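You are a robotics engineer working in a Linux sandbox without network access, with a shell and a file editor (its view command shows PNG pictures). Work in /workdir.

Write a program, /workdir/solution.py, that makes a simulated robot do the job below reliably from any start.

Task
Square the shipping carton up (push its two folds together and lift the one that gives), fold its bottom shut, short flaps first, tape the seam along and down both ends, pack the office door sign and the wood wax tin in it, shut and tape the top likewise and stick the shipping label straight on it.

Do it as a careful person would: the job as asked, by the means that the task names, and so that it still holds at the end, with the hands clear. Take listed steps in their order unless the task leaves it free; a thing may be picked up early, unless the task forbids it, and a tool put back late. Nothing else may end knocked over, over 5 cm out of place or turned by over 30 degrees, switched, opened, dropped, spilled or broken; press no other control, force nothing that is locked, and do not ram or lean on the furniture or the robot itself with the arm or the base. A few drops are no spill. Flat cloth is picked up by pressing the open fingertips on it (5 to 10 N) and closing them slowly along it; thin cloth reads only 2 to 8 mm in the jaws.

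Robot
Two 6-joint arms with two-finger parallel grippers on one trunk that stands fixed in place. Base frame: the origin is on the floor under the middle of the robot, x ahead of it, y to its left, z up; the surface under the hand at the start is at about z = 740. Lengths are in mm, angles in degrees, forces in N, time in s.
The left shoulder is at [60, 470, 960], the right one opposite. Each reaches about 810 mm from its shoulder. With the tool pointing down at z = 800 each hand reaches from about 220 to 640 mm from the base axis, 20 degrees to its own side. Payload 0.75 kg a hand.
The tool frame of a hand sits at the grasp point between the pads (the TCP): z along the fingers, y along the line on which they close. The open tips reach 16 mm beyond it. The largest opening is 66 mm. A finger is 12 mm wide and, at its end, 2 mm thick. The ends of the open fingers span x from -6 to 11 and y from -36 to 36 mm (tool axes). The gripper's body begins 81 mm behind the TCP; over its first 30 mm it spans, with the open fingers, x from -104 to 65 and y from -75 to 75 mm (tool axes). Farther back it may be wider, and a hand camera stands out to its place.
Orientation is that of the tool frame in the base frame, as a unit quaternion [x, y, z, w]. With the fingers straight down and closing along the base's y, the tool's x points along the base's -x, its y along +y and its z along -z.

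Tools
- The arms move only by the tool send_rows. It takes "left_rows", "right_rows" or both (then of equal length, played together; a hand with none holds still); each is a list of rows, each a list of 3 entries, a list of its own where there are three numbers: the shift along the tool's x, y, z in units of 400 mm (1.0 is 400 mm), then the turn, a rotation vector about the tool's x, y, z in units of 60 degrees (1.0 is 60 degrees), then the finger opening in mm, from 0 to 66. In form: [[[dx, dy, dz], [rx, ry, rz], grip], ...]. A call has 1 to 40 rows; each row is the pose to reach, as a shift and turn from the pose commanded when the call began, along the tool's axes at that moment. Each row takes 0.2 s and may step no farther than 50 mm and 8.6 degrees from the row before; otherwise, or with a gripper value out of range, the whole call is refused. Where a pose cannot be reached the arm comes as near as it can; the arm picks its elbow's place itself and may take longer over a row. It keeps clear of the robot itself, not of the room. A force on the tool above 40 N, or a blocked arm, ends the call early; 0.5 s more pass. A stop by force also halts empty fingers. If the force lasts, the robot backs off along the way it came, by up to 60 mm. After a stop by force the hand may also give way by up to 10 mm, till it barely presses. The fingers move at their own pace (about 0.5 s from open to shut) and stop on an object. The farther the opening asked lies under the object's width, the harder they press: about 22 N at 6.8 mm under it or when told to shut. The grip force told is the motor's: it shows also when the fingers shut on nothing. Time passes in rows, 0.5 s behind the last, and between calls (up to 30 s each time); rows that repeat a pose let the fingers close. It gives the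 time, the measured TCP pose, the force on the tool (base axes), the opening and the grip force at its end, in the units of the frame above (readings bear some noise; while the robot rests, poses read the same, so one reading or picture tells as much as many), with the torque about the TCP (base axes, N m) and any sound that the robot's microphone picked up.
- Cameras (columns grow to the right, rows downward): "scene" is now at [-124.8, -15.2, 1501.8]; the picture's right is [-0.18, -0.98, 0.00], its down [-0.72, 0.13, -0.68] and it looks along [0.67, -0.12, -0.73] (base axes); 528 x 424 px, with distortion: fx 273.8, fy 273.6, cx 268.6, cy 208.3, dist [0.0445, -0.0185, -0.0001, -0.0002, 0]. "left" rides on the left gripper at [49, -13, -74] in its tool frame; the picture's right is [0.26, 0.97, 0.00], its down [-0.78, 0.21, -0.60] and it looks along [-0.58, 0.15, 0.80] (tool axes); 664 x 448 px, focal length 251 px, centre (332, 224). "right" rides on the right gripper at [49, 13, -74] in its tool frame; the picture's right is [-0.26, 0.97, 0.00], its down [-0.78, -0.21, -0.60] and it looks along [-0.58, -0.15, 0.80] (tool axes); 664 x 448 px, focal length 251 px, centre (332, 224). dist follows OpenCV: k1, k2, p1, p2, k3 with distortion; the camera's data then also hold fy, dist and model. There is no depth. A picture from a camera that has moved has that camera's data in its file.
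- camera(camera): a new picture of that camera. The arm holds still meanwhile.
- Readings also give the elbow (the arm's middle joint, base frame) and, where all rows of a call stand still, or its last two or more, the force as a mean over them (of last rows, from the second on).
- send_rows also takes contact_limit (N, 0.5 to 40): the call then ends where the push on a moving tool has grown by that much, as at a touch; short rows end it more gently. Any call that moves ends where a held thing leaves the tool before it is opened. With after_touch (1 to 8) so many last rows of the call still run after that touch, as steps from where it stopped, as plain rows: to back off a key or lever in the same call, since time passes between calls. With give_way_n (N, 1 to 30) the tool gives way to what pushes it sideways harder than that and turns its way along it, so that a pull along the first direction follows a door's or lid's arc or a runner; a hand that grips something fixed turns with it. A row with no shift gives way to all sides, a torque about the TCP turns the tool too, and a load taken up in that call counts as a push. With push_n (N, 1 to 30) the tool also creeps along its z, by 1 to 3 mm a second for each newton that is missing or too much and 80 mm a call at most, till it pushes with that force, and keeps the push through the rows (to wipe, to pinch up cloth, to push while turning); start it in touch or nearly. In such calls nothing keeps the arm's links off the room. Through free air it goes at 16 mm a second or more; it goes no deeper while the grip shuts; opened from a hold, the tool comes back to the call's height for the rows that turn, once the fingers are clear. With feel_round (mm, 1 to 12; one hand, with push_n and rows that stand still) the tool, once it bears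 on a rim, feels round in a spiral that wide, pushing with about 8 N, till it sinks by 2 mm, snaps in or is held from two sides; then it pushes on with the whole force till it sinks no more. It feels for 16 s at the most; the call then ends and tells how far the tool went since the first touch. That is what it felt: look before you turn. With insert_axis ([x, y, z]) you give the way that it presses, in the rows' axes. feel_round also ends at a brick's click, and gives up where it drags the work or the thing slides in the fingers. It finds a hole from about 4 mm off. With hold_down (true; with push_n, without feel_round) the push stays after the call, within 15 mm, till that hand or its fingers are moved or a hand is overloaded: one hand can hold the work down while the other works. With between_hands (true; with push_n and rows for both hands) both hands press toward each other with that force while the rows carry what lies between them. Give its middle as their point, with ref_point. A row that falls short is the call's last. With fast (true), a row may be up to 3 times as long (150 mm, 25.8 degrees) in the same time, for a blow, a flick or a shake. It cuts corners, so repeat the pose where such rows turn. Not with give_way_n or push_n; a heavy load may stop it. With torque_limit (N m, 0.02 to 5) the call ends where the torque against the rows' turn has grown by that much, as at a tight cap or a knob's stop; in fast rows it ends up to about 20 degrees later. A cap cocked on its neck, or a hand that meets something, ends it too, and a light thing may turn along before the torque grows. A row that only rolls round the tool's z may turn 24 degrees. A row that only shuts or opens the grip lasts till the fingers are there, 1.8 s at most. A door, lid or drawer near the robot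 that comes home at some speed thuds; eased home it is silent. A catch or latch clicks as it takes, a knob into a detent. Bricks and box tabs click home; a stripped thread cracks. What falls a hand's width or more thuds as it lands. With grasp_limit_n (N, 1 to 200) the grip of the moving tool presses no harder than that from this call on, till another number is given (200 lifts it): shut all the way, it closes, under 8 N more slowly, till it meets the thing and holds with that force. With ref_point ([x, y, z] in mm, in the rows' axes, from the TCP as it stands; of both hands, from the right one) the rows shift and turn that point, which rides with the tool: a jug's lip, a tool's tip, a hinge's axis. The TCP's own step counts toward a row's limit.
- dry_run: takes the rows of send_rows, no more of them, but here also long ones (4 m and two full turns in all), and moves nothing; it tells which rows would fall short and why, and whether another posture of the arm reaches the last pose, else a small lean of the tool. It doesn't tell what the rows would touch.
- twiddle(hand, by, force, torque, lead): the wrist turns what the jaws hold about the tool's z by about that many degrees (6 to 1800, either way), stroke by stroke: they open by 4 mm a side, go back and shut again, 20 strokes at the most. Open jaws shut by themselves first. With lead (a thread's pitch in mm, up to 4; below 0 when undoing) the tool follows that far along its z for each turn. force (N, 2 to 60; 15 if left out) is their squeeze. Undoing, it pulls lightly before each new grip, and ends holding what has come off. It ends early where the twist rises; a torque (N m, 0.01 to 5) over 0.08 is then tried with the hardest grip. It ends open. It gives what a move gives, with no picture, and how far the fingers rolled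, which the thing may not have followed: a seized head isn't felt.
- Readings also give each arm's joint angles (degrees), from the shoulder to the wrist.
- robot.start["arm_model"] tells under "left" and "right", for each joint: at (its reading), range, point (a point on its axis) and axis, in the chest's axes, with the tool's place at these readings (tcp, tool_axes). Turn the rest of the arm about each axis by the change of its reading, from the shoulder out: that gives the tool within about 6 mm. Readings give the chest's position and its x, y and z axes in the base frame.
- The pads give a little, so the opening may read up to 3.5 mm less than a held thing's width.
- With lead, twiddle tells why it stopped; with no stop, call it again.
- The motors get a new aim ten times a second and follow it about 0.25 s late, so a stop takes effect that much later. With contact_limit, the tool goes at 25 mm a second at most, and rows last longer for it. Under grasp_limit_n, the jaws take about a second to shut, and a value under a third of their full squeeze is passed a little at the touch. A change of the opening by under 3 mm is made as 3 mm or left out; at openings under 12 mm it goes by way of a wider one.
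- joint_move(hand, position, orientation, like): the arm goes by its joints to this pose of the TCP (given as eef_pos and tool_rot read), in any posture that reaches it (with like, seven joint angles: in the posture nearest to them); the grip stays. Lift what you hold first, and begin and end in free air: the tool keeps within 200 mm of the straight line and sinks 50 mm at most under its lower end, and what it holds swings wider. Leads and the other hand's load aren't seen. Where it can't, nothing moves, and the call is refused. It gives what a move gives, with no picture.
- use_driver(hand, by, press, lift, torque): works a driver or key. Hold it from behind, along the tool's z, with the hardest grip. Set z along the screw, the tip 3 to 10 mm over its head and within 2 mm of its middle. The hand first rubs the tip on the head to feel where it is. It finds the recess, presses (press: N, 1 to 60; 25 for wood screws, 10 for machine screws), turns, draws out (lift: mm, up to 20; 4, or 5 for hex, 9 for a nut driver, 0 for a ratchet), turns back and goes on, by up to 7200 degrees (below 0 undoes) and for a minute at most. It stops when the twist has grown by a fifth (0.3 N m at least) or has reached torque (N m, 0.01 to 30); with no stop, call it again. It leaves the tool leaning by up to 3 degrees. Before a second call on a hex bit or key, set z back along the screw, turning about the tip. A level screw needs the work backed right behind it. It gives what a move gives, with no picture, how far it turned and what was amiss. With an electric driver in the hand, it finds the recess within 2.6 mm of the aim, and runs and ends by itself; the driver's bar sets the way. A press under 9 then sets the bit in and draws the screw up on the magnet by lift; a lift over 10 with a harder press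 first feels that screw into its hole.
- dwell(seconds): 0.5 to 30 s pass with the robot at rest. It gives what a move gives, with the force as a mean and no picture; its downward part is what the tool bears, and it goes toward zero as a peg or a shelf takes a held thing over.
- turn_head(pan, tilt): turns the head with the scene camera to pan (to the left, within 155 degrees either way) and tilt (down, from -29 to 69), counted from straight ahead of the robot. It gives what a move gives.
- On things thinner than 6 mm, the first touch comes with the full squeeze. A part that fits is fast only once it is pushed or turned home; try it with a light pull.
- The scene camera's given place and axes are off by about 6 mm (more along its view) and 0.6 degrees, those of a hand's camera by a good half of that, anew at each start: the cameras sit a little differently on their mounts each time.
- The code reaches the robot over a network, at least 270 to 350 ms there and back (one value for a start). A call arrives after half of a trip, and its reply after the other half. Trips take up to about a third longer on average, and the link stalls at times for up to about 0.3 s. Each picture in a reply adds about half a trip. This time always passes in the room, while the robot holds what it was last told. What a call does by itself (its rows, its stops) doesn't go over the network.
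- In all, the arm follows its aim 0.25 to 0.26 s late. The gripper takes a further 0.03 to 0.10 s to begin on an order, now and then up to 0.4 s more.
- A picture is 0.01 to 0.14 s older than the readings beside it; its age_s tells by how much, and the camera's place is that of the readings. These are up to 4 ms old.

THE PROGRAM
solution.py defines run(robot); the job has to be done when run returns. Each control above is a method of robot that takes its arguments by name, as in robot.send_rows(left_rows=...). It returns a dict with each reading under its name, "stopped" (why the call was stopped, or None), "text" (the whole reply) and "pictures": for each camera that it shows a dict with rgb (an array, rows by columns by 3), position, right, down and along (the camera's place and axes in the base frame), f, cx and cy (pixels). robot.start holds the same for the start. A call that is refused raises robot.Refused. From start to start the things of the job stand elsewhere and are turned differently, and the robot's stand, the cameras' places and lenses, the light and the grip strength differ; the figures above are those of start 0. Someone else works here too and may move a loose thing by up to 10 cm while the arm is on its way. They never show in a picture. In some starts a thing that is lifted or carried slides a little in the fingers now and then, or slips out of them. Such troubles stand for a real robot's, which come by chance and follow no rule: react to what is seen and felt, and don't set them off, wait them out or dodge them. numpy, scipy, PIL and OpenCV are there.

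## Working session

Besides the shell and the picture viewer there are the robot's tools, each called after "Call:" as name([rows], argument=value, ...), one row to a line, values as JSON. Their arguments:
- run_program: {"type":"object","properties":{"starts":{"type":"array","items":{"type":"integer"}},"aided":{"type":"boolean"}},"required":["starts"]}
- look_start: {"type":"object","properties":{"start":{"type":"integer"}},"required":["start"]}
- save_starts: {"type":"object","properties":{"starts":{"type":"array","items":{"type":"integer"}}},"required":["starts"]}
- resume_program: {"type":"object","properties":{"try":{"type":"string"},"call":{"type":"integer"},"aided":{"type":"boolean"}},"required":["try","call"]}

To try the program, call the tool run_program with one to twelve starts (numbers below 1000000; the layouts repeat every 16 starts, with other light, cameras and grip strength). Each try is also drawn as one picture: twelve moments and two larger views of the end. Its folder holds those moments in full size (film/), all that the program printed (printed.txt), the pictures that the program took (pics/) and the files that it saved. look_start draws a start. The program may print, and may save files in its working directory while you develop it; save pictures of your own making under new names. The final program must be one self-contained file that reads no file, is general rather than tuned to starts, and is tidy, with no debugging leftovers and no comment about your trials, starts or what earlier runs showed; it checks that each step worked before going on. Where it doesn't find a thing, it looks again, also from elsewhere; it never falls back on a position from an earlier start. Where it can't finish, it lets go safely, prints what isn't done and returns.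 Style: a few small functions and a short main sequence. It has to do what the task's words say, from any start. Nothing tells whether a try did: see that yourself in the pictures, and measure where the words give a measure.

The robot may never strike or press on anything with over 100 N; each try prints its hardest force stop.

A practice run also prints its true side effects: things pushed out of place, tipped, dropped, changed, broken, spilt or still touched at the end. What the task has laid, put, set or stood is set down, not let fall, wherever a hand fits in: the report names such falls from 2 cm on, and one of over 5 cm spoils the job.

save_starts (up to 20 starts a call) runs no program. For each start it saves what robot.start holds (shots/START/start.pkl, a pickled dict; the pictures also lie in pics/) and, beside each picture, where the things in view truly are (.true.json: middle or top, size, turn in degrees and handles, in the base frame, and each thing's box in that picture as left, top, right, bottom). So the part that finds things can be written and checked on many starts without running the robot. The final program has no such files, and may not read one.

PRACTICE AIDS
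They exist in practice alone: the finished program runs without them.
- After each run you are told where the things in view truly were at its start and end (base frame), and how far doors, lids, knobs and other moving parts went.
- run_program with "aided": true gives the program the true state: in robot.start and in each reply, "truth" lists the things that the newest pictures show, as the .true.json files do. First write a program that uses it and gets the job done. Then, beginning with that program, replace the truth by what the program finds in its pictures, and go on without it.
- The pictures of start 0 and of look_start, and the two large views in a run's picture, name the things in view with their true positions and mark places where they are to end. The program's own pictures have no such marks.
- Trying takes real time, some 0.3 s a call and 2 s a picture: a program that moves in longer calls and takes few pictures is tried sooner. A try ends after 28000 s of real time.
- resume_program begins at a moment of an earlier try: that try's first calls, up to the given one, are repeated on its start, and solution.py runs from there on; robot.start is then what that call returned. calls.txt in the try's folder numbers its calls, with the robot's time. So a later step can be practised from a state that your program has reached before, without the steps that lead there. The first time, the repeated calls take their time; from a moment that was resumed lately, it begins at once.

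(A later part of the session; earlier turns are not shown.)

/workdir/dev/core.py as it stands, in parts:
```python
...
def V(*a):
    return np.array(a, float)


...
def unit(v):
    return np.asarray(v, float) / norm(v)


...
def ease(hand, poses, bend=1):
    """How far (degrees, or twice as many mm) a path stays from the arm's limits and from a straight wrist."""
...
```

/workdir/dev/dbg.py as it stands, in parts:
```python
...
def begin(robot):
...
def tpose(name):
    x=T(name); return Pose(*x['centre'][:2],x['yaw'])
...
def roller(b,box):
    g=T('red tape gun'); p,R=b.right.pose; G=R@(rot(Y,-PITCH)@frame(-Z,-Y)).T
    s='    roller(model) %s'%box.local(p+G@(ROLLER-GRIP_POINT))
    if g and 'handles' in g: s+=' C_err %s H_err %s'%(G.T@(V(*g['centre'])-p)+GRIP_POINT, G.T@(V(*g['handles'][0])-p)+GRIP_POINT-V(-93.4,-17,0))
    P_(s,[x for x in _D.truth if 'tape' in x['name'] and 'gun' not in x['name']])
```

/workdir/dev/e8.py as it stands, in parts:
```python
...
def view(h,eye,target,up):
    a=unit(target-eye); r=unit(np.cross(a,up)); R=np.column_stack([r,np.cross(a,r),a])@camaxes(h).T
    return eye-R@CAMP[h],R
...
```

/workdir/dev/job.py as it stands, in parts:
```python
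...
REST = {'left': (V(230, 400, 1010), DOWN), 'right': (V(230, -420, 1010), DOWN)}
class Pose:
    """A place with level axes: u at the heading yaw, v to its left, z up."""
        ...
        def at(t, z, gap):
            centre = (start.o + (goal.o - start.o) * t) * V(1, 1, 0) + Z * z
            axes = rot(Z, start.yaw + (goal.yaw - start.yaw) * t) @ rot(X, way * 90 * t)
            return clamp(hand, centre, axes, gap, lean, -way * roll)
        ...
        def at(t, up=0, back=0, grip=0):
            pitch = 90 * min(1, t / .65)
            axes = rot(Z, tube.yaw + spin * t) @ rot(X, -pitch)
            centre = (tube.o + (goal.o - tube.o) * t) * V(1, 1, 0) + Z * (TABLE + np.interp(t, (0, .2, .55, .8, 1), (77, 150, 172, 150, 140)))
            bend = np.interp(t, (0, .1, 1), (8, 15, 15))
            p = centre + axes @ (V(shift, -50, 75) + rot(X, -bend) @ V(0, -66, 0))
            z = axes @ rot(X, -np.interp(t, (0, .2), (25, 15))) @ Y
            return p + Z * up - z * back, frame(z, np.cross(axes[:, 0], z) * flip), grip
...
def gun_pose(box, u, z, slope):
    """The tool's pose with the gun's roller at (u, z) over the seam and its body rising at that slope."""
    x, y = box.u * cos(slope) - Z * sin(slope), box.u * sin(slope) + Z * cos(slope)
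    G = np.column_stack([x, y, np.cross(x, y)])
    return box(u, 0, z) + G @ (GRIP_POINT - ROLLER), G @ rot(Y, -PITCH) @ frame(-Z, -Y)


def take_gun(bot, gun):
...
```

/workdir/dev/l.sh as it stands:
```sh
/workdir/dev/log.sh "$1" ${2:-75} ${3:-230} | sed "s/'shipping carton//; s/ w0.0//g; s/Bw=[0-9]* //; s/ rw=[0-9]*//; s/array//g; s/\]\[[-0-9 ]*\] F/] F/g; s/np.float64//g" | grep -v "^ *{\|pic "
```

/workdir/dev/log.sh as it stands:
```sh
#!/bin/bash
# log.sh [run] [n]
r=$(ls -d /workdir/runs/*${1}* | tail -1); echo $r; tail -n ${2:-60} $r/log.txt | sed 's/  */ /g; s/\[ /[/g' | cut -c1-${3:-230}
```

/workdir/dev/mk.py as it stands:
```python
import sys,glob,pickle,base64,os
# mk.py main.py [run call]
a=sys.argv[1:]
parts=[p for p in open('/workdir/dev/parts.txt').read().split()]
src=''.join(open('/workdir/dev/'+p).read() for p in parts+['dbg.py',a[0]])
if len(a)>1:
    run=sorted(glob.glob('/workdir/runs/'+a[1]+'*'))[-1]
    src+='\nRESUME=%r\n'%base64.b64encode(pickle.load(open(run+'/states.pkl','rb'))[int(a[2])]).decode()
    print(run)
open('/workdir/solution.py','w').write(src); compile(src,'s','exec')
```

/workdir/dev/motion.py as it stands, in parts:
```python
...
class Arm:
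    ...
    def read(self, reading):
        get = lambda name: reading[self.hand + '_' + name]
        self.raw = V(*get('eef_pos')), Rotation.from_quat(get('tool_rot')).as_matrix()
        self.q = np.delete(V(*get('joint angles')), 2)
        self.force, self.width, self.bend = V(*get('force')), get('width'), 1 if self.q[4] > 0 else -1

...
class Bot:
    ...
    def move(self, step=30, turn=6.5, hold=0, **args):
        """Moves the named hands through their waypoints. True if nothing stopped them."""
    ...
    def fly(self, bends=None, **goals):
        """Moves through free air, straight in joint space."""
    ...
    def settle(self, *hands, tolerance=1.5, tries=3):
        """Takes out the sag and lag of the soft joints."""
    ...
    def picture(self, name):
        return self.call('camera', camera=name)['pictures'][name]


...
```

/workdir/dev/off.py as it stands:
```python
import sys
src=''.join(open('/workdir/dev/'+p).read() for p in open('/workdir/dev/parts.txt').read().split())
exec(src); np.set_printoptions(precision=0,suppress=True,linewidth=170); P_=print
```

View /tmp/m.png

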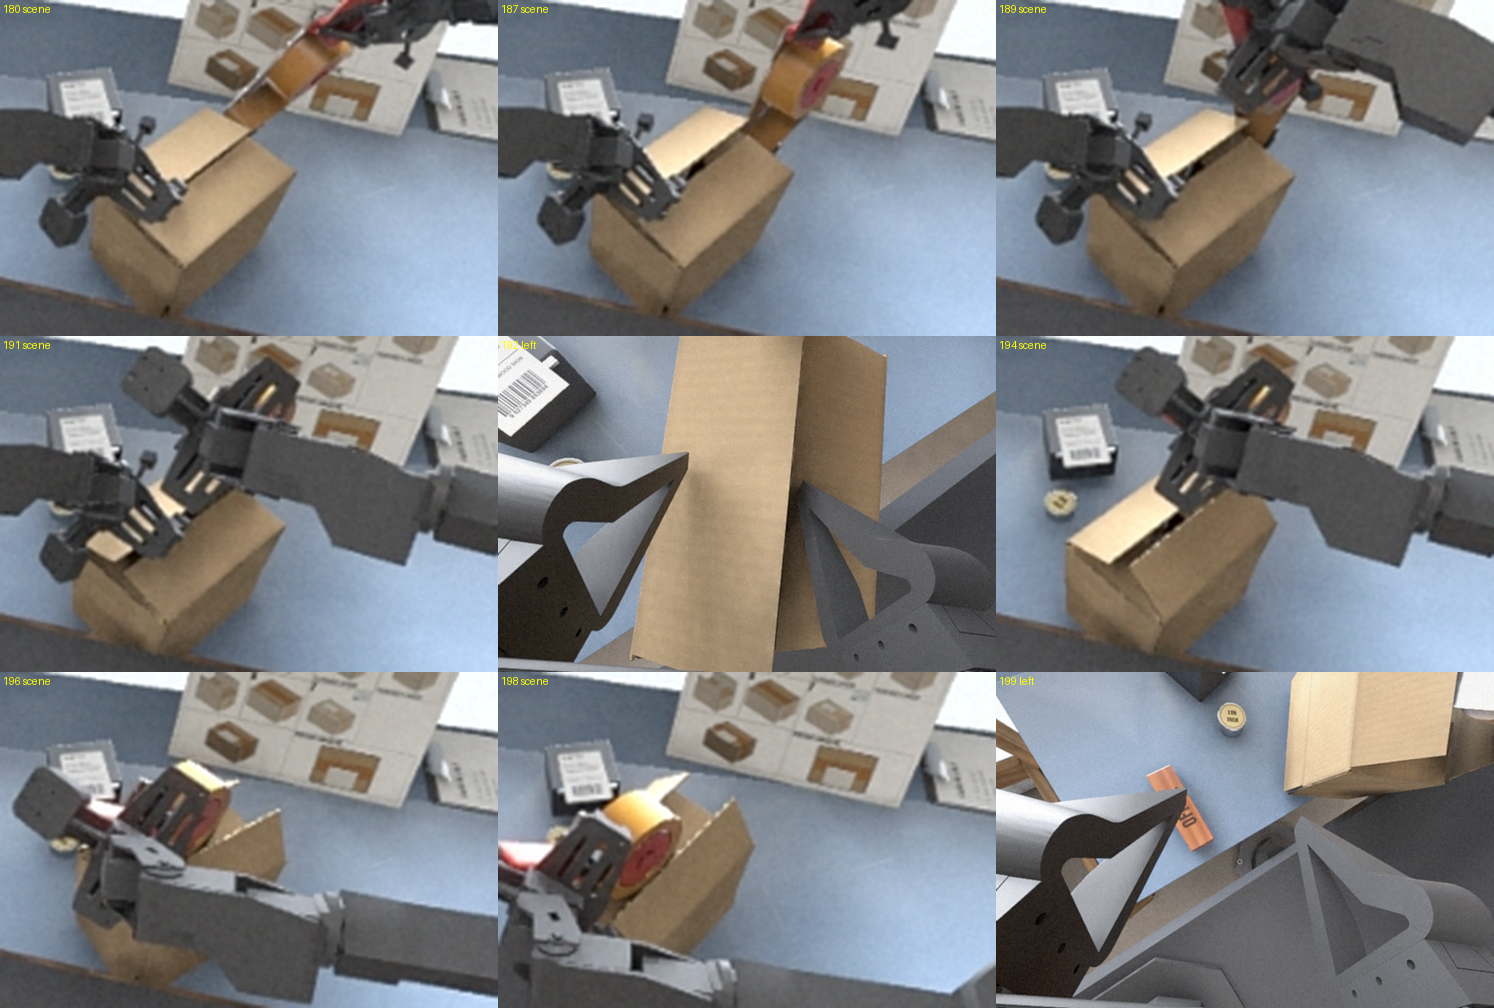

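```bash
cd /workdir; cat dev/e8.py | head -40; cat dev/m1.py; cat dev/ov.py; dev/l.sh 022 | head -50 | cut -c1-200
```

```text
CAMP={'left':V(49,-13,-74),'right':V(49,13,-74)}
def camaxes(h):
    s=1 if h=='left' else -1
    a=unit(V(-.58,.15*s,.8)); r=unit(V(.26*s,.97,0)); r=unit(r-a*(r@a)); return np.column_stack([r,np.cross(a,r),a])
def view(h,eye,target,up):
    a=unit(target-eye); r=unit(np.cross(a,up)); R=np.column_stack([r,np.cross(a,r),a])@camaxes(h).T
    return eye-R@CAMP[h],R
def run(robot):
    b=begin(robot); R_,L_=b.right,b.left; known(b,9)
    p=V(330,110,930)
    b.fly(left=(p,DOWN,0),right=(*view('right',V(330,-130,990),V(330,110,1030),-Z),66)); b.picture('right'); b.picture('scene')
    b.move(left=(None,None,66),hold=2); b.picture('right'); b.picture('scene')
    b.fly(left=(p,frame(-Z,X),66)); b.picture('right')
    b.move(left=(None,None,0),hold=2); b.picture('right')
    b.fly(left=(p,frame(-Z,-X),0)); b.picture('right')
    b.fly(left=(V(250,400,1000),DOWN,66),right=(*view('right',V(330,-130,1000),V(150,0,833),-Z),66)); b.picture('right')
    b.fly(right=(V(250,-400,1000),DOWN,66))
    b.call('turn_head',pan=25,tilt=50); b.picture('scene')
def shift(b,name,goal,size):
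    p=tpose(name); R=min((frame(-Z,p.v*s) for s in(1,-1)),key=lambda R:norm(turn_of(R.T@DOWN)))
    b.fly(left=(p(0,0,100),R,66)); b.move(left=(p(0,0,45),)); b.settle('left'); b.picture('left'); b.move(left=(p(0,0,21),),step=10)
    b.move(left=(None,None,0),hold=3); b.move(left=(p(0,0,90),)); b.move(left=(goal(0,0,90),DOWN)); b.move(left=(goal(0,0,35),)); b.settle('left')
    b.move(left=(goal(0,0,22),),step=6); b.move(left=(None,None,66),hold=2); b.move(left=(goal(0,0,120),))
def run(robot):
    b=begin(robot); known(b,9); edge=235
    g=tpose('red tape gun')
    b.fly(left=(*REST['left'],66),right=(*REST['right'],66)); b.picture('scene')
    shift(b,'office door sign',Pose(330,310,0),0)
    shift(b,'wood wax tin',Pose(300,400,0),0); b.picture('scene')
    things=np.vstack([g.outline(-154,154,-62,62),tpose('label feeder').outline(-60,60,-83,60)])
    for k in range(3):
        flat=tflat(); room=opening_room(flat,things,edge); P_('flat',flat.o,flat.yaw,room)
        if room>12: break
        goal=opening_place(flat,things,edge); P_('goal',goal.o,goal.yaw,opening_room(goal,things,edge))
        drag(b,flat,goal); b.picture('scene')
    square_up(b,flat); b.picture('scene'); full()
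import json,numpy as np,cv2,sys
def load(f):
    c=json.load(open(f.replace('.png','.json'))); c={k:(np.array(v) if isinstance(v,list) else v) for k,v in c.items()}
    c['rgb']=cv2.imread(f)[:,:,::-1].copy(); return c
def proj(c,P):
    P=np.atleast_2d(P)-c['position']; x=P@c['right']/(P@c['along']); y=P@c['down']/(P@c['along'])
    if 'dist' in c:
        k1,k2,p1,p2,k3=c['dist']; r=x*x+y*y; s=1+k1*r+k2*r*r+k3*r**3
        x,y=x*s+2*p1*x*y+p2*(r+2*x*x),y*s+p1*(r+2*y*y)+2*p2*x*y
    return np.c_[c['cx']+c['f']*x,c['cy']+c.get('fy',c['f'])*y]
def unproj(c,uv,z):
    uv=np.atleast_2d(uv).astype(float)
    x=(uv[:,0]-c['cx'])/c['f']; y=(uv[:,1]-c['cy'])/c.get('fy',c['f'])
    if 'dist' in c:
        K=np.array([[c['f'],0,c['cx']],[0,c['fy'],c['cy']],[0,0,1]])
        x,y=cv2.undistortPoints(uv[:,None],K,c['dist'])[:,0].T
    d=np.outer(x,c['right'])+np.outer(y,c['down'])+c['along']
    return c['position']+d*((z-c['position'][2])/d[:,2])[:,None]
def ortho(c,z,x0,x1,y0,y1,s=1):
    X,Y=np.meshgrid(np.arange(x1,x0,-1/s),np.arange(y1,y0,-1/s),indexing='ij')
    uv=proj(c,np.c_[X.ravel(),Y.ravel(),np.full(X.size,z)]).astype(np.float32).reshape(*X.shape,2)
    return cv2.remap(c['rgb'],uv[...,0],uv[...,1],cv2.INTER_CUBIC)
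/workdir/runs/022_start9
#15 22s L[329 311 773] e[-1 1 -2] F[1 -1 0] w44.5 C[415, -100, 742] y-73 t0 lw=2
#16 24s L[328 312 773] e[-2 2 -2] F[0 -1 -1] w44.5 C[415, -100, 742] y-73 t0 lw=2
#17 25s L[331 311 767] e[1 1 5] F[-2 1 11] w44.5 C[415, -100, 742] y-73 t0 lw=2
#18 27s L[331 311 767] e[1 1 5] F[-2 0 1] w66.1 C[415, -100, 742] y-73 t0 lw=2
#19 29s L[325 316 853] e[-5 6 -7] F[0 0 -2] w66.1 C[415, -100, 742] y-73 t0 lw=2
#20 33s L[390 212 840] e[0 8 0] F[-3 4 -1] w66.1 C[415, -100, 742] y-73 t0 lw=2
#21 34s L[393 209 789] e[3 5 4] F[0 0 1] w66.1 C[415, -100, 742] y-73 t0 lw=2
#22 35s L[388 205 783] e[-2 1 -2] F[0 1 1] w66.1 C[415, -100, 742] y-73 t0 lw=2
#23 36s L[388 206 783] e[-2 2 -2] F[-2 3 0] w66.1 C[415, -100, 742] y-73 t0 lw=2
#24 37s L[390 203 785] e[0 -1 0] F[-3 2 1] w66.1 C[415, -100, 742] y-73 t0 lw=2
#26 39s L[391 202 763] e[1 -2 2] F[-2 0 2] w66.1 lw=2
#27 41s L[391 200 762] e[1 -4 1] F[-1 2 2] lw=2
#28 43s L[387 205 820] e[-3 1 -10] F[0 0 -3] lw=2
#29 46s L[301 393 828] e[1 -7 -2] F[3 -1 -2] Bw=178
#30 47s L[303 392 777] e[3 -8 2] F[1 0 2] Bw=178
#31 48s L[301 398 774] e[1 -2 -1] F[0 -1 1] Bw=178
#32 49s L[298 401 773] e[-2 1 -2] F[1 0 -1] Bw=178
#33 50s L[295 402 774] e[-5 2 -1] F[-1 0 0] Bw=178
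#34 52s L[297 402 763] e[-3 2 1] F[-2 0 1] Bw=178
#35 53s L[298 402 762] e[-2 2 0] F[-1 -1 0] w65.7 Bw=178
#36 55s L[293 404 854] e[-7 4 -6] F[0 0 -2] w65.7 Bw=178
flat [416. -99.8 740. ] -73.0 -36.656222060930304
goal [330. 10. 740.] -90.0 13.010747628014258
#38 61s R[437 -173 814] e[-1 -1 3] F[-3 -3 1] w66.1 lw=2
#39 64s R[442 -169 768] e[4 2 0] F[0 0 3] w66.1 STOP row 3 (right hand): the force on the tool changed by as much as lw=2
#40 68s R[336 -65 768] e[6 0 2] F[0 -2 1] w66.1 lw=2
#41 69s R[337 -67 827] e[0 -2 -11] F[0 0 -2] w66.1 lw=2
flat [377. -34.2 740. ] -89.0 -30.53252605905574
goal [330. 10. 740.] -90.0 13.010747628014258
#43 72s R[383 -106 815] e[5 3 4] F[1 1 0] w66.1 lw=2
#44 75s R[385 -104 768] e[6 5 0] F[0 0 3] w66.1 STOP row 3 (right hand): the force on the tool changed by as much as lw=2
#45 78s R[338 -62 768] e[8 3 3] F[-2 -4 1] w66.1 lw=2
#46 79s R[339 -62 827] e[1 0 -11] F[0 1 -2] w66.1 lw=2
flat [374. -29.8 740. ] -91.0 -34.38376057149053
goal [330. 10. 740.] -90.0 13.010747628014258
#48 82s R[379 -100 809] e[6 5 -2] F[1 3 -1] w66.1 lw=2
#49 86s R[382 -97 768] e[9 7 0] F[1 -1 2] w66.1 STOP row 3 (right hand): the force on the tool changed by as much as lw=2
#50 88s R[341 -59 768] e[11 6 2] F[-2 -4 2] w66.1 lw=2
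#51 90s R[345 -57 827] e[4 3 -11] F[0 -1 -3] w66.1 lw=2
#53 94s L[346 116 840] e[-5 8 -3] F[-2 2 2] R[349 -312 834] e[5 10 -9] F[4 1 -2] w14.4 lw=2
#54 96s L[349 112 778] e[-2 5 1] F[0 -1 2] R[351 -312 774] e[7 10 -6] F[-2 0 2] w14.4 lw=2
#55 97s L[349 112 774] e[-3 4 -3] F[-2 2 1] R[344 -318 775] e[0 4 -5] F[2 1 -3] w14.4 lw=2
#56 99s L[349 111 747] e[-3 4 -2] F[-1 0 2] STOP row 2 (left hand): the force on the tool changed by as much as w lw=2
#57 101s R[343 -319 758] e[-1 3 6] F[0 -1 2] w13.7 STOP row 2 (right hand): the force on the tool changed by as much as lw=2
#58 105s L[363 102 747] e[0 1 -2] F[1 2 2] R[351 -296 758] e[-8 -9 5] F[0 -3 5] w13.3 STOP row 13 (right hand): the force on the tool passed its limit at 4 lw=2
#59 108s R[350 -294 781] e[-9 -8 1] F[2 2 -4] w13.3 lw=2
#60 111s R[345 -284 817] e[-6 -18 -1] F[0 -6 -2] w12.2 lw=9
#61 115s L[360 98 746] e[9 10 -1] F[0 3 1] R[346 -212 890] e[-6 -17 -1] F[-2 -4 -1] w12.9 lw=65
#62 118s R[346 -156 904] e[-8 -16 2] F[-3 -4 1] w12.9 lw=90
```

```bash
cd /workdir; cat >> dev/dbg.py <<'EOF'
CAMP={'left':V(49,-13,-74),'right':V(49,13,-74)}
def camaxes(h):
    s=1 if h=='left' else -1
    a=unit(V(-.58,.15*s,.8)); r=unit(V(.26*s,.97,0)); r=unit(r-a*(r@a)); return np.column_stack([r,np.cross(a,r),a])
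def dview(h,eye,target,up):
    a=unit(target-eye); r=unit(np.cross(a,up)); R=np.column_stack([r,np.cross(a,r),a])@camaxes(h).T
    return eye-R@CAMP[h],R
EOF
cat > /tmp/t.py <<'EOF'
exec(open('/workdir/dev/off.py').read()); exec(open('/workdir/dev/e8.py').read())
for yaw in (-20,-30,-45,0):
  box=Pose(400,-150,yaw,751)
  print(yaw,[round(ease('right',[gun_pose(box,u,z,s)])) for u,z,s in((70,60,45),(70,12,45),(-70,12,45),(-70,12,80))])
  for e in ((0,170,60),(-40,170,60),(-80,160,60)):
    for up in (Z,-Z):
        p,R=view('left',box(*e),box(0,0,30),up); print('   ',e,up[2],p,R[:,2]*100,[round(ease('left',[(p,R)],b)) for b in (1,-1)])
EOF
python3 /tmp/t.py
```

```text
-20 [16, 18, 36, 12]
    (0, 170, 60) 1.0 [427. -74. 799.] [-31. -84.  45.] [-11, -11]
    (0, 170, 60) -1.0 [429. -73. 792.] [-23. -64. -73.] [2, 2]
    (-40, 170, 60) 1.0 [410. -65. 800.] [-11. -88.  46.] [-18, -18]
    (-40, 170, 60) -1.0 [411. -64. 792.] [ -8. -68. -73.] [14, 14]
    (-80, 160, 60) 1.0 [389. -61. 800.] [ 10. -88.  46.] [-10, -10]
    (-80, 160, 60) -1.0 [390. -59. 792.] [  8. -69. -72.] [17, 17]
-30 [28, 27, 44, 12]
    (0, 170, 60) 1.0 [440. -80. 799.] [-45. -77.  45.] [-31, -31]
    (0, 170, 60) -1.0 [441. -79. 792.] [-34. -59. -73.] [-10, -10]
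    (-40, 170, 60) 1.0 [424. -68. 800.] [-26. -85.  46.] [-4, -4]
    (-40, 170, 60) -1.0 [425. -67. 792.] [-19. -66. -73.] [6, 6]
    (-80, 160, 60) 1.0 [405. -60. 800.] [ -6. -89.  46.] [-15, -15]
    (-80, 160, 60) -1.0 [406. -59. 792.] [ -4. -69. -72.] [16, 16]
-45 [43, 41, 41, 21]
    (0, 170, 60) 1.0 [457. -92. 799.] [-63. -63.  45.] [-62, -62]
    (0, 170, 60) -1.0 [459. -92. 792.] [-48. -49. -73.] [-39, -39]
    (-40, 170, 60) 1.0 [445. -77. 800.] [-47. -75.  46.] [-34, -34]
    (-40, 170, 60) -1.0 [446. -76. 792.] [-36. -59. -73.] [-13, -13]
    (-80, 160, 60) 1.0 [428. -65. 800.] [-28. -84.  46.] [-7, -7]
    (-80, 160, 60) -1.0 [429. -64. 792.] [-21. -66. -72.] [5, 5]
0 [-3, 0, 19, 26]
    (0, 170, 60) 1.0 [400. -69. 799.] [ -0. -89.  45.] [-14, -14]
    (0, 170, 60) -1.0 [400. -68. 792.] [  0. -68. -73.] [17, 17]
    (-40, 170, 60) 1.0 [380. -67. 800.] [ 20. -87.  46.] [-9, -9]
    (-40, 170, 60) -1.0 [380. -65. 792.] [ 16. -67. -73.] [10, 10]
    (-80, 160, 60) 1.0 [359. -70. 800.] [ 39. -80.  46.] [-7, -7]
    (-80, 160, 60) -1.0 [360. -68. 792.] [ 31. -62. -72.] [-2, -2]
```

```bash
cd /workdir; cat > dev/m2.py <<'EOF'
def run(robot):
    b=begin(robot); box=Pose(400,-150,-30,751); at=lambda *a:gun_pose(box,*a); L=b.left
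    b.fly(left=(*dview('left',box(-70,200,80),box(0,0,35),-Z),66),right=(*REST['right'],66)); b.picture('scene')
    take_gun(b,tpose('red tape gun'))
    b.fly(right=at(70,90,45)); b.move(right=at(70,45,45)); b.settle('right'); b.picture('left'); roller(b,box); b.picture('right')
    for a in ((70,12,45),(70,-3,45)):
        b.move(right=at(*a),step=5,hold=1); roller(b,box)
    b.picture('left')
    for a in ((30,-3,45),(-20,-3,45)):
        b.move(right=at(*a),step=8,hold=1); b.picture('left'); roller(b,box)
    for a in ((-40,30,45),(-40,30,65),(-40,30,85),(-60,60,85)):
        b.move(right=at(*a),step=8,turn=4,hold=1); b.picture('left'); roller(b,box)
    b.picture('scene')
EOF
python3 dev/mk.py dev/m2.py 2>/dev/null || python3 dev/mk.py m2.py 022 37
```

```text
/workdir/runs/022_start9
```

Call:
resume_program(try="022_start9", call=37, aided=true)

```text
start 9: the program ran to its end; ended at 125 s after 36 calls; force stops 0; side effects: order gun is still touched; picture: runs/034_start9/film.png
truly, at the start (base frame, mm): shipping carton middle [415.0, -100.0, 742.0], turned -73.0 degrees; office door sign middle [335.0, 72.0, 752.0], turned 10.0 degrees; shipping carton inside top [373.0, -113.0, 818.0], turned -73.0 degrees; wood wax tin middle [390.0, 204.0, 753.0], turned 66.0 degrees; shipping label middle [545.0, 128.0, 815.0], turned -69.0 degrees; shipping carton left bottom flap middle [324.0, -92.0, 748.0], turned to 0.0 degrees (shut 90.0, open 0.0); shipping carton front bottom flap middle [330.0, -126.0, 742.0], turned to 0.0 degrees (shut 90.0, open 0.0); shipping carton left wall middle [405.0, -67.0, 748.0], turned to 2.0 degrees (shut 90.0, open 0.0); shipping carton back bottom flap middle [374.0, -270.0, 751.0], turned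 to 0.0 degrees (shut 90.0, open 0.0); shipping carton back wall middle [459.0, -244.0, 751.0], turned to 178.0 degrees (shut 90.0, open 0.0); shipping carton left top flap middle [486.0, -42.0, 748.0], turned to 0.0 degrees (shut 90.0, open 0.0); shipping carton front top flap middle [500.0, -74.0, 742.0], turned to 0.0 degrees (shut 90.0, open 0.0); shipping carton back top flap middle [544.0, -218.0, 751.0], turned to 0.0 degrees (shut 90.0, open 0.0); label feeder middle [569.0, 138.0, 777.0], turned -69.0 degrees; red tape gun middle [476.0, -457.0, 769.0], turned 11.0 degrees
truly, at the end (base frame, mm): shipping carton middle [415.0, -100.0, 742.0], turned -73.0 degrees; office door sign middle [333.0, 308.0, 752.0], turned 0.0 degrees; shipping carton inside top [373.0, -113.0, 818.0], turned -73.0 degrees; wood wax tin middle [428.0, 119.0, 753.0], turned 65.0 degrees; shipping label middle [545.0, 128.0, 815.0], turned -69.0 degrees; shipping carton left wall middle [405.0, -67.0, 748.0], turned to 2.0 degrees (shut 90.0, open 0.0); red tape gun middle [383.0, -141.0, 932.0], turned -28.0 degrees; shipping carton left top flap middle [486.0, -42.0, 748.0], turned to 0.0 degrees (shut 90.0, open 0.0); shipping carton front top flap middle [500.0, -74.0, 742.0], turned to 0.1 degrees (shut 90.0, open 0.0); shipping carton left bottom flap middle [324.0, -92.0, 748.0], turned to 0.4 degrees (shut 90.0, open 0.0); shipping carton front bottom flap middle [330.0, -126.0, 742.0], turned to 0.0 degrees (shut 90.0, open 0.0); label feeder middle [569.0, 138.0, 777.0], turned -69.0 degrees; shipping carton back wall middle [459.0, -244.0, 751.0], turned to 178.0 degrees (shut 90.0, open 0.0); shipping carton back top flap middle [544.0, -218.0, 751.0], turned to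 0.0 degrees (shut 90.0, open 0.0); shipping carton back bottom flap middle [374.0, -270.0, 751.0], turned to 0.0 degrees (shut 90.0, open 0.0); leaflet middle [781.0, -224.0, 873.0], turned -97.0 degrees
truly, parts that move: shipping carton left bottom flap turns from 90 (shut) to 0 (open) degrees: 0 at the start, 0 to 0.4 on the way, 0.4 at the end; shipping carton front bottom flap turns from 90 (shut) to 0 (open) degrees: 0 at the start, 0 to 0 on the way, 0 at the end; shipping carton left wall turns from 90 (shut) to 0 (open) degrees: 2 at the start, 2 to 2 on the way, 2 at the end; shipping carton back bottom flap turns from 90 (shut) to 0 (open) degrees: 0 at the start, 0 to 0 on the way, 0 at the end; shipping carton back wall turns from 90 (shut) to 0 (open) degrees: 178 at the start, 178 to 178 on the way, 178 at the end; shipping carton left top flap turns from 90 (shut) to 0 (open) degrees: 0 at the start, 0 to 0 on the way, 0 at the end; shipping carton front top flap turns from 90 (shut) to 0 (open) degrees: 0 at the start, 0 to 0.1 on the way, 0.1 at the end; shipping carton back top flap turns from 90 (shut) to 0 (open) degrees: 0 at the start, 0 to 0 on the way, 0 at the end
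```

```bash
cd /workdir; python3 dev/show.py 034 1: 3 0.8; dev/l.sh 034 | tail -28
```

```text
/workdir/runs/034_start9 10
#45 77s R[437 -482 795] e[0 0 -1] F[0 0 0] w55.9 C[415, -100, 742] y-73 t0 lw=2
#46 78s R[435 -483 765] e[-2 -1 -1] F[0 0 2] w55.9 C[415, -100, 742] y-73 t0 lw=2
#47 80s R[434 -482 764] e[-2 0 -2] F[-3 0 3] w22.0 C[415, -100, 742] y-73 t0 lw=2
#48 85s R[430 -486 1046] e[-6 -4 -20] F[2 0 -7] w22.0 C[415, -100, 742] y-73 t0 G[473, -458, 1033] y12 t21 lw=2
#49 90s R[445 -383 1013] e[-5 -8 -4] F[0 1 -2] w21.7 C[415, -100, 742] y-73 t0 G[446, -363, 963] y58 t71 lw=2
#50 95s R[417 -223 1001] e[-4 -8 -2] F[1 0 -2] w21.7 C[415, -100, 742] y-73 t0 G[434, -253, 955] y-38 t100 lw=2
#51 97s R[366 -134 995] e[-3 -8 -3] F[0 1 -2] w22.0 C[415, -100, 742] y-73 t0 G[412, -166, 965] y-28 t91 lw=2
#52 99s R[366 -134 951] e[-2 -8 -1] F[0 0 -3] w21.7 C[415, -100, 742] y-73 t0 G[413, -165, 922] y-28 t91 lw=2
#53 100s R[368 -130 946] e[-1 -4 -6] F[0 -3 -3] w21.7 C[415, -100, 742] y-73 t0 G[414, -161, 918] y-28 t91 lw=2
#54 101s R[368 -125 951] e[-1 1 -1] F[-1 -3 -4] w21.7 C[415, -100, 742] y-73 t0 G[416, -156, 923] y-27 t92 lw=2
#55 102s R[368 -125 952] e[-1 1 0] F[-1 -2 -4] w21.7 C[415, -100, 742] y-73 t0 G[415, -155, 923] y-27 t92 lw=2
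 roller(model) [68.9 -0.2 44.8] C_err [13.8 3.1 -3.2] H_err [12.9 5.2 1.4] []
#58 105s R[372 -121 929] e[3 5 10] F[-1 0 1] w21.7 C[415, -100, 742] y-73 t0 G[419, -150, 902] y-25 t93 lw=2
 roller(model) [71.5 8.8 22.9] C_err [12.6 2.7 -2.8] H_err [12.6 5.4 1.2] []
#59 107s R[373 -118 921] e[4 8 17] F[0 1 6] w21.7 C[415, -100, 742] y-73 t0 G[422, -147, 897] y-25 t93 lw=2
 roller(model) [75.2 15.2 17.8] C_err [12.1 4.2 -2.6] H_err [11.5 3.7 0.8] []
#61 110s R[340 -104 917] e[6 3 13] F[-1 -2 3] w22.0 C[415, -100, 742] y-73 t0 G[390, -134, 895] y-25 t93 lw=2
 roller(model) [39.8 8.3 13.7] C_err [11.5 6.5 -2.7] H_err [12.3 1.8 0.9] []
#63 112s R[299 -79 916] e[8 2 12] F[0 -3 3] w22.0 C[415, -100, 742] y-73 t0 G[348, -110, 895] y-26 t93 lw=2
 roller(model) [-9.1 8.4 12.9] C_err [11.2 7.3 -1.9] H_err [12.1 2.4 1.8] []
#65 115s R[276 -71 929] e[2 0 -8] F[1 0 -6] w21.7 C[415, -100, 742] y-73 t0 G[324, -103, 904] y-28 t91 lw=2
 roller(model) [-36.1 -2.1 23.4] C_err [12.8 5. -2.4] H_err [13.2 5.1 1.3] []
#67 118s R[324 -99 958] e[-2 2 -7] F[0 0 -5] w21.7 C[415, -100, 742] y-73 t0 G[360, -125, 914] y-27 t91 lw=2
 roller(model) [-40.1 -2.2 23.9] C_err [13.1 3.5 -1.5] H_err [13.1 4. 1.7] []
#69 122s R[378 -132 970] e[-5 2 0] F[-3 -2 -4] w21.7 C[415, -100, 742] y-73 t0 G[396, -146, 913] y-9 t92 lw=2
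 roller(model) [-44.7 -1.8 29.7] C_err [13.2 0.5 -2.1] H_err [12.8 1. 1.2] []
#71 124s R[365 -125 989] e[0 0 -12] F[1 0 -8] w21.7 C[415, -100, 742] y-73 t0 G[383, -141, 932] y-29 t90 lw=2
 roller(model) [-58.9 -6.9 48.1] C_err [12.7 1.2 -1.5] H_err [12.2 1.7 2.1] []
```

View /tmp/m.png

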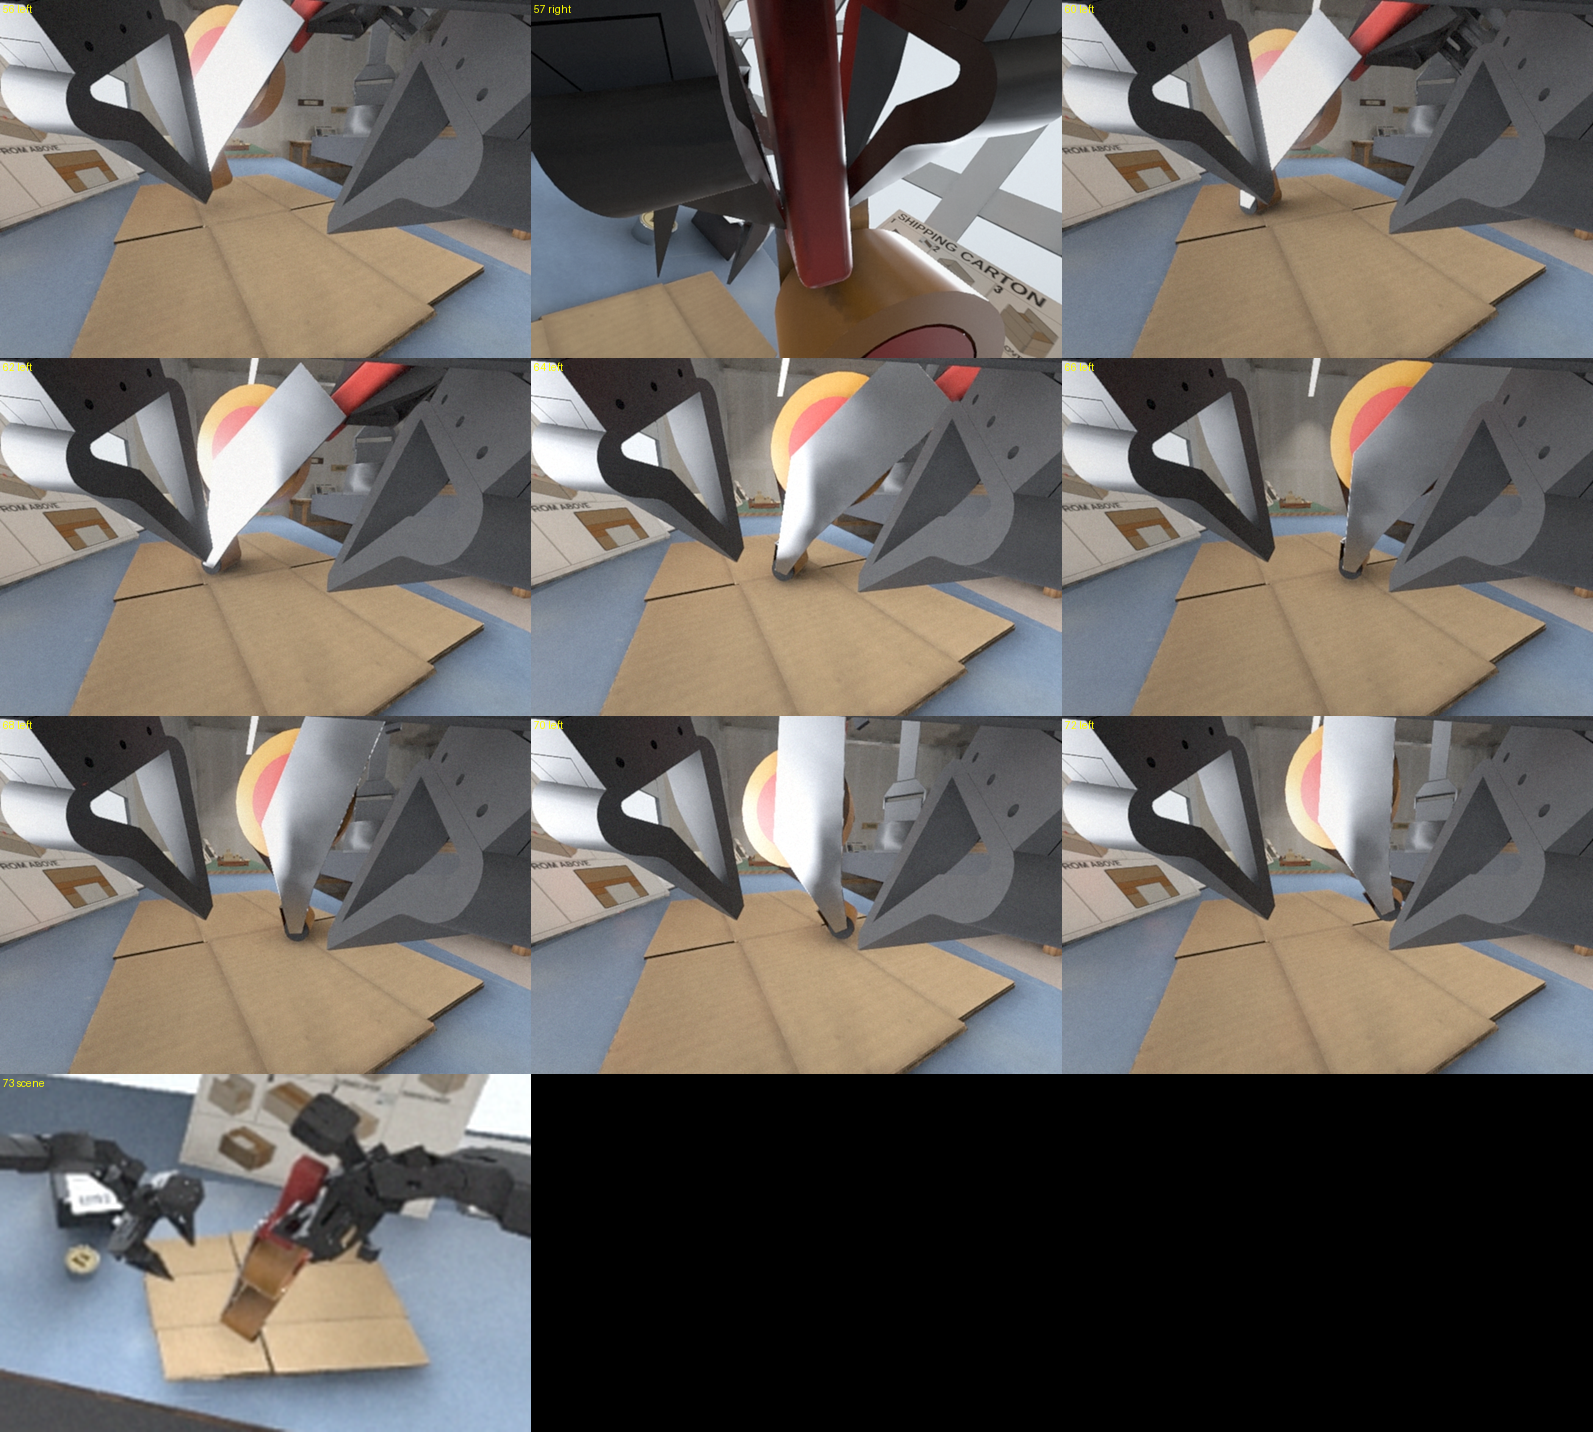

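```bash
cd /workdir; python3 - <<'EOF'
from PIL import Image
import glob
W=Image.new('RGB',(1600,1000))
for k,(n,box) in enumerate(((64,(250,130,410,300)),(66,(290,130,450,300)),(70,(290,130,450,300)),(72,(310,110,470,280)))):
    im=Image.open('runs/034_start9/p%03d_left.png'%n).convert('RGB').rotate(180).crop(box).resize((400,425),Image.LANCZOS).point(lambda v:255*(v/255)**.75)
    W.paste(im,(k*400,0))
W.save('/tmp/m.png')
print(sorted(glob.glob('runs/00*')))
EOF
ls runs/002*/pics runs/003*/pics runs/004*/pics | head -60; ls pics /tmp/*.png
```

```text
['runs/002_start12', 'runs/003_start12', 'runs/004_start12', 'runs/005_start1', 'runs/006_start1', 'runs/007_start11', 'runs/008_start11', 'runs/009_start11']
runs/002_start12/pics:
000_left.json
000_left.png
000_right.json
000_right.png
000_scene.json
000_scene.png
002_scene.json
002_scene.png
004_right.json
004_right.png
007_right.json
007_right.png
009_right.json
009_right.png
011_right.json
011_right.png
014_right.json
014_right.png
017_right.json
017_right.png
021_left.json
021_left.png
023_left.json
023_left.png
027_left.json
027_left.png

runs/003_start12/pics:
000_left.json
000_left.png
000_right.json
000_right.png
000_scene.json
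000_scene.png
003_right.json
003_right.png
006_right.json
006_right.png
008_right.json
008_right.png
010_right.json
010_right.png
015_right.json
015_right.png
020_right.json
020_right.png
025_right.json
025_right.png

runs/004_start12/pics:
000_left.json
000_left.png
000_right.json
000_right.png
000_scene.json
000_scene.png
/tmp/all.png
/tmp/m.png

pics:
```

```bash
cd /workdir; python3 - <<'EOF'
from PIL import Image
import glob
W=Image.open('/tmp/m.png')
fs=sorted(glob.glob('runs/002*/pics/0*_right.png'))[1:]+sorted(glob.glob('runs/003*/pics/0*_right.png'))[1:]
for k,f in enumerate(fs[:12]):
    W.paste(Image.open(f).resize((266,180)),((k%6)*266,430+(k//6)*180))
W.crop((0,0,1600,790)).save('/tmp/m.png'); print(fs)
EOF
```

```text
['runs/002_start12/pics/004_right.png', 'runs/002_start12/pics/007_right.png', 'runs/002_start12/pics/009_right.png', 'runs/002_start12/pics/011_right.png', 'runs/002_start12/pics/014_right.png', 'runs/002_start12/pics/017_right.png', 'runs/003_start12/pics/003_right.png', 'runs/003_start12/pics/006_right.png', 'runs/003_start12/pics/008_right.png', 'runs/003_start12/pics/010_right.png', 'runs/003_start12/pics/015_right.png', 'runs/003_start12/pics/020_right.png', 'runs/003_start12/pics/025_right.png']
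```

View /tmp/m.png

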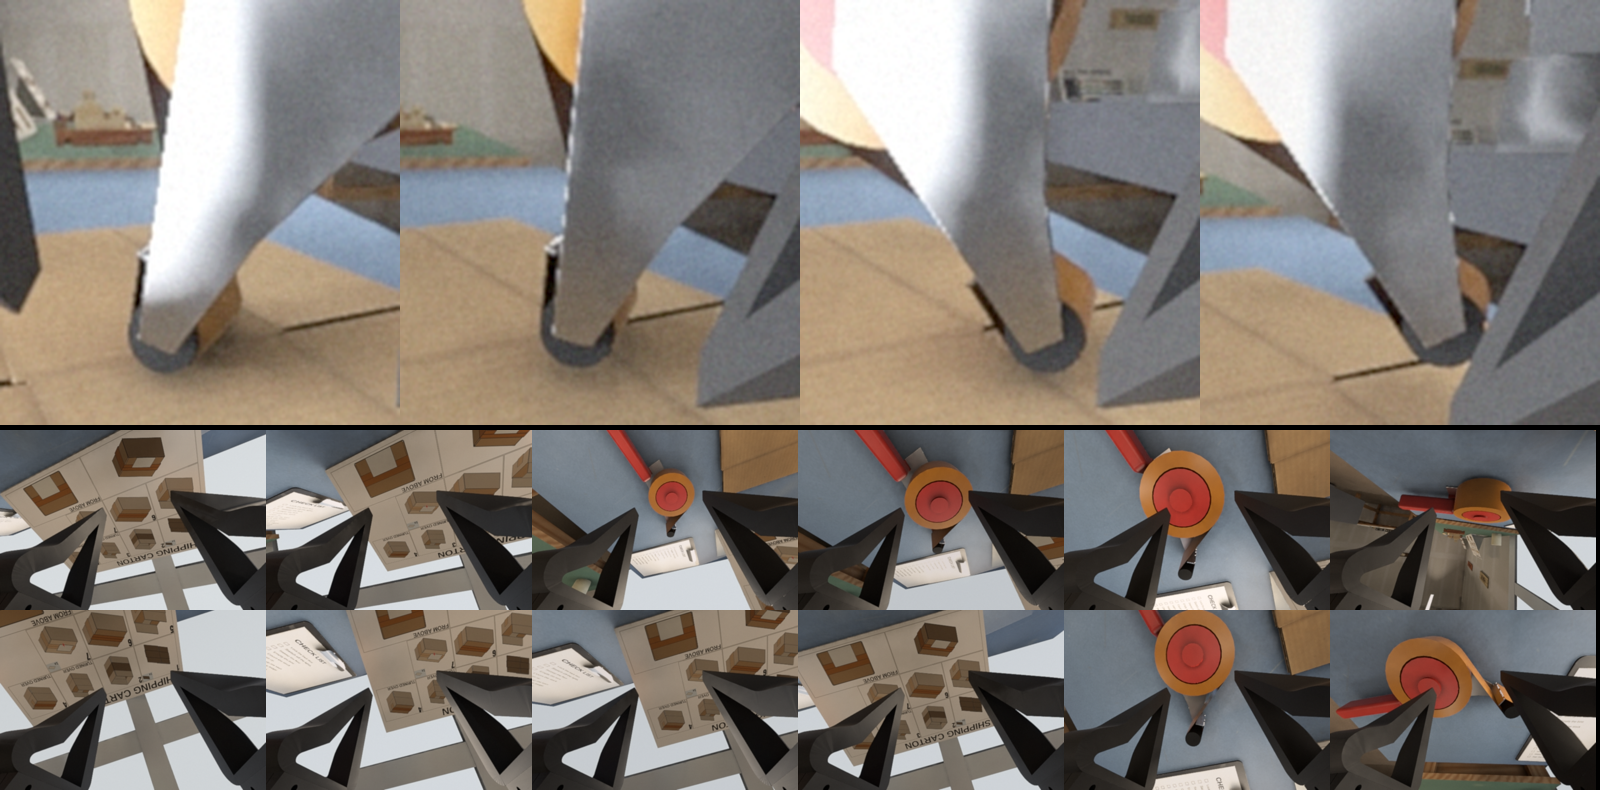

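```bash
cd /workdir; python3 - <<'EOF'
from PIL import Image
import glob
W=Image.new('RGB',(1600,1000))
g=lambda im:im.point(lambda v:255*(v/255)**.6)
W.paste(g(Image.open('runs/003_start12/pics/020_right.png').convert('RGB').crop((300,110,520,290)).resize((660,540),Image.LANCZOS)),(0,0))
W.paste(g(Image.open('runs/002_start12/pics/014_right.png').convert('RGB').crop((240,230,380,390)).resize((472,540),Image.LANCZOS)),(660,0))
W.paste(g(Image.open('runs/003_start12/pics/015_right.png').convert('RGB').crop((260,200,400,360)).resize((468,540),Image.LANCZOS)),(1132,0))
W.paste(g(Image.open('runs/003_start12/pics/003_right.png').convert('RGB').rotate(180)),(0,545))
W.paste(g(Image.open('runs/003_start12/pics/025_right.png').convert('RGB')),(670,545))
W.save('/tmp/m.png')
EOF
```

```text
(no output)
```

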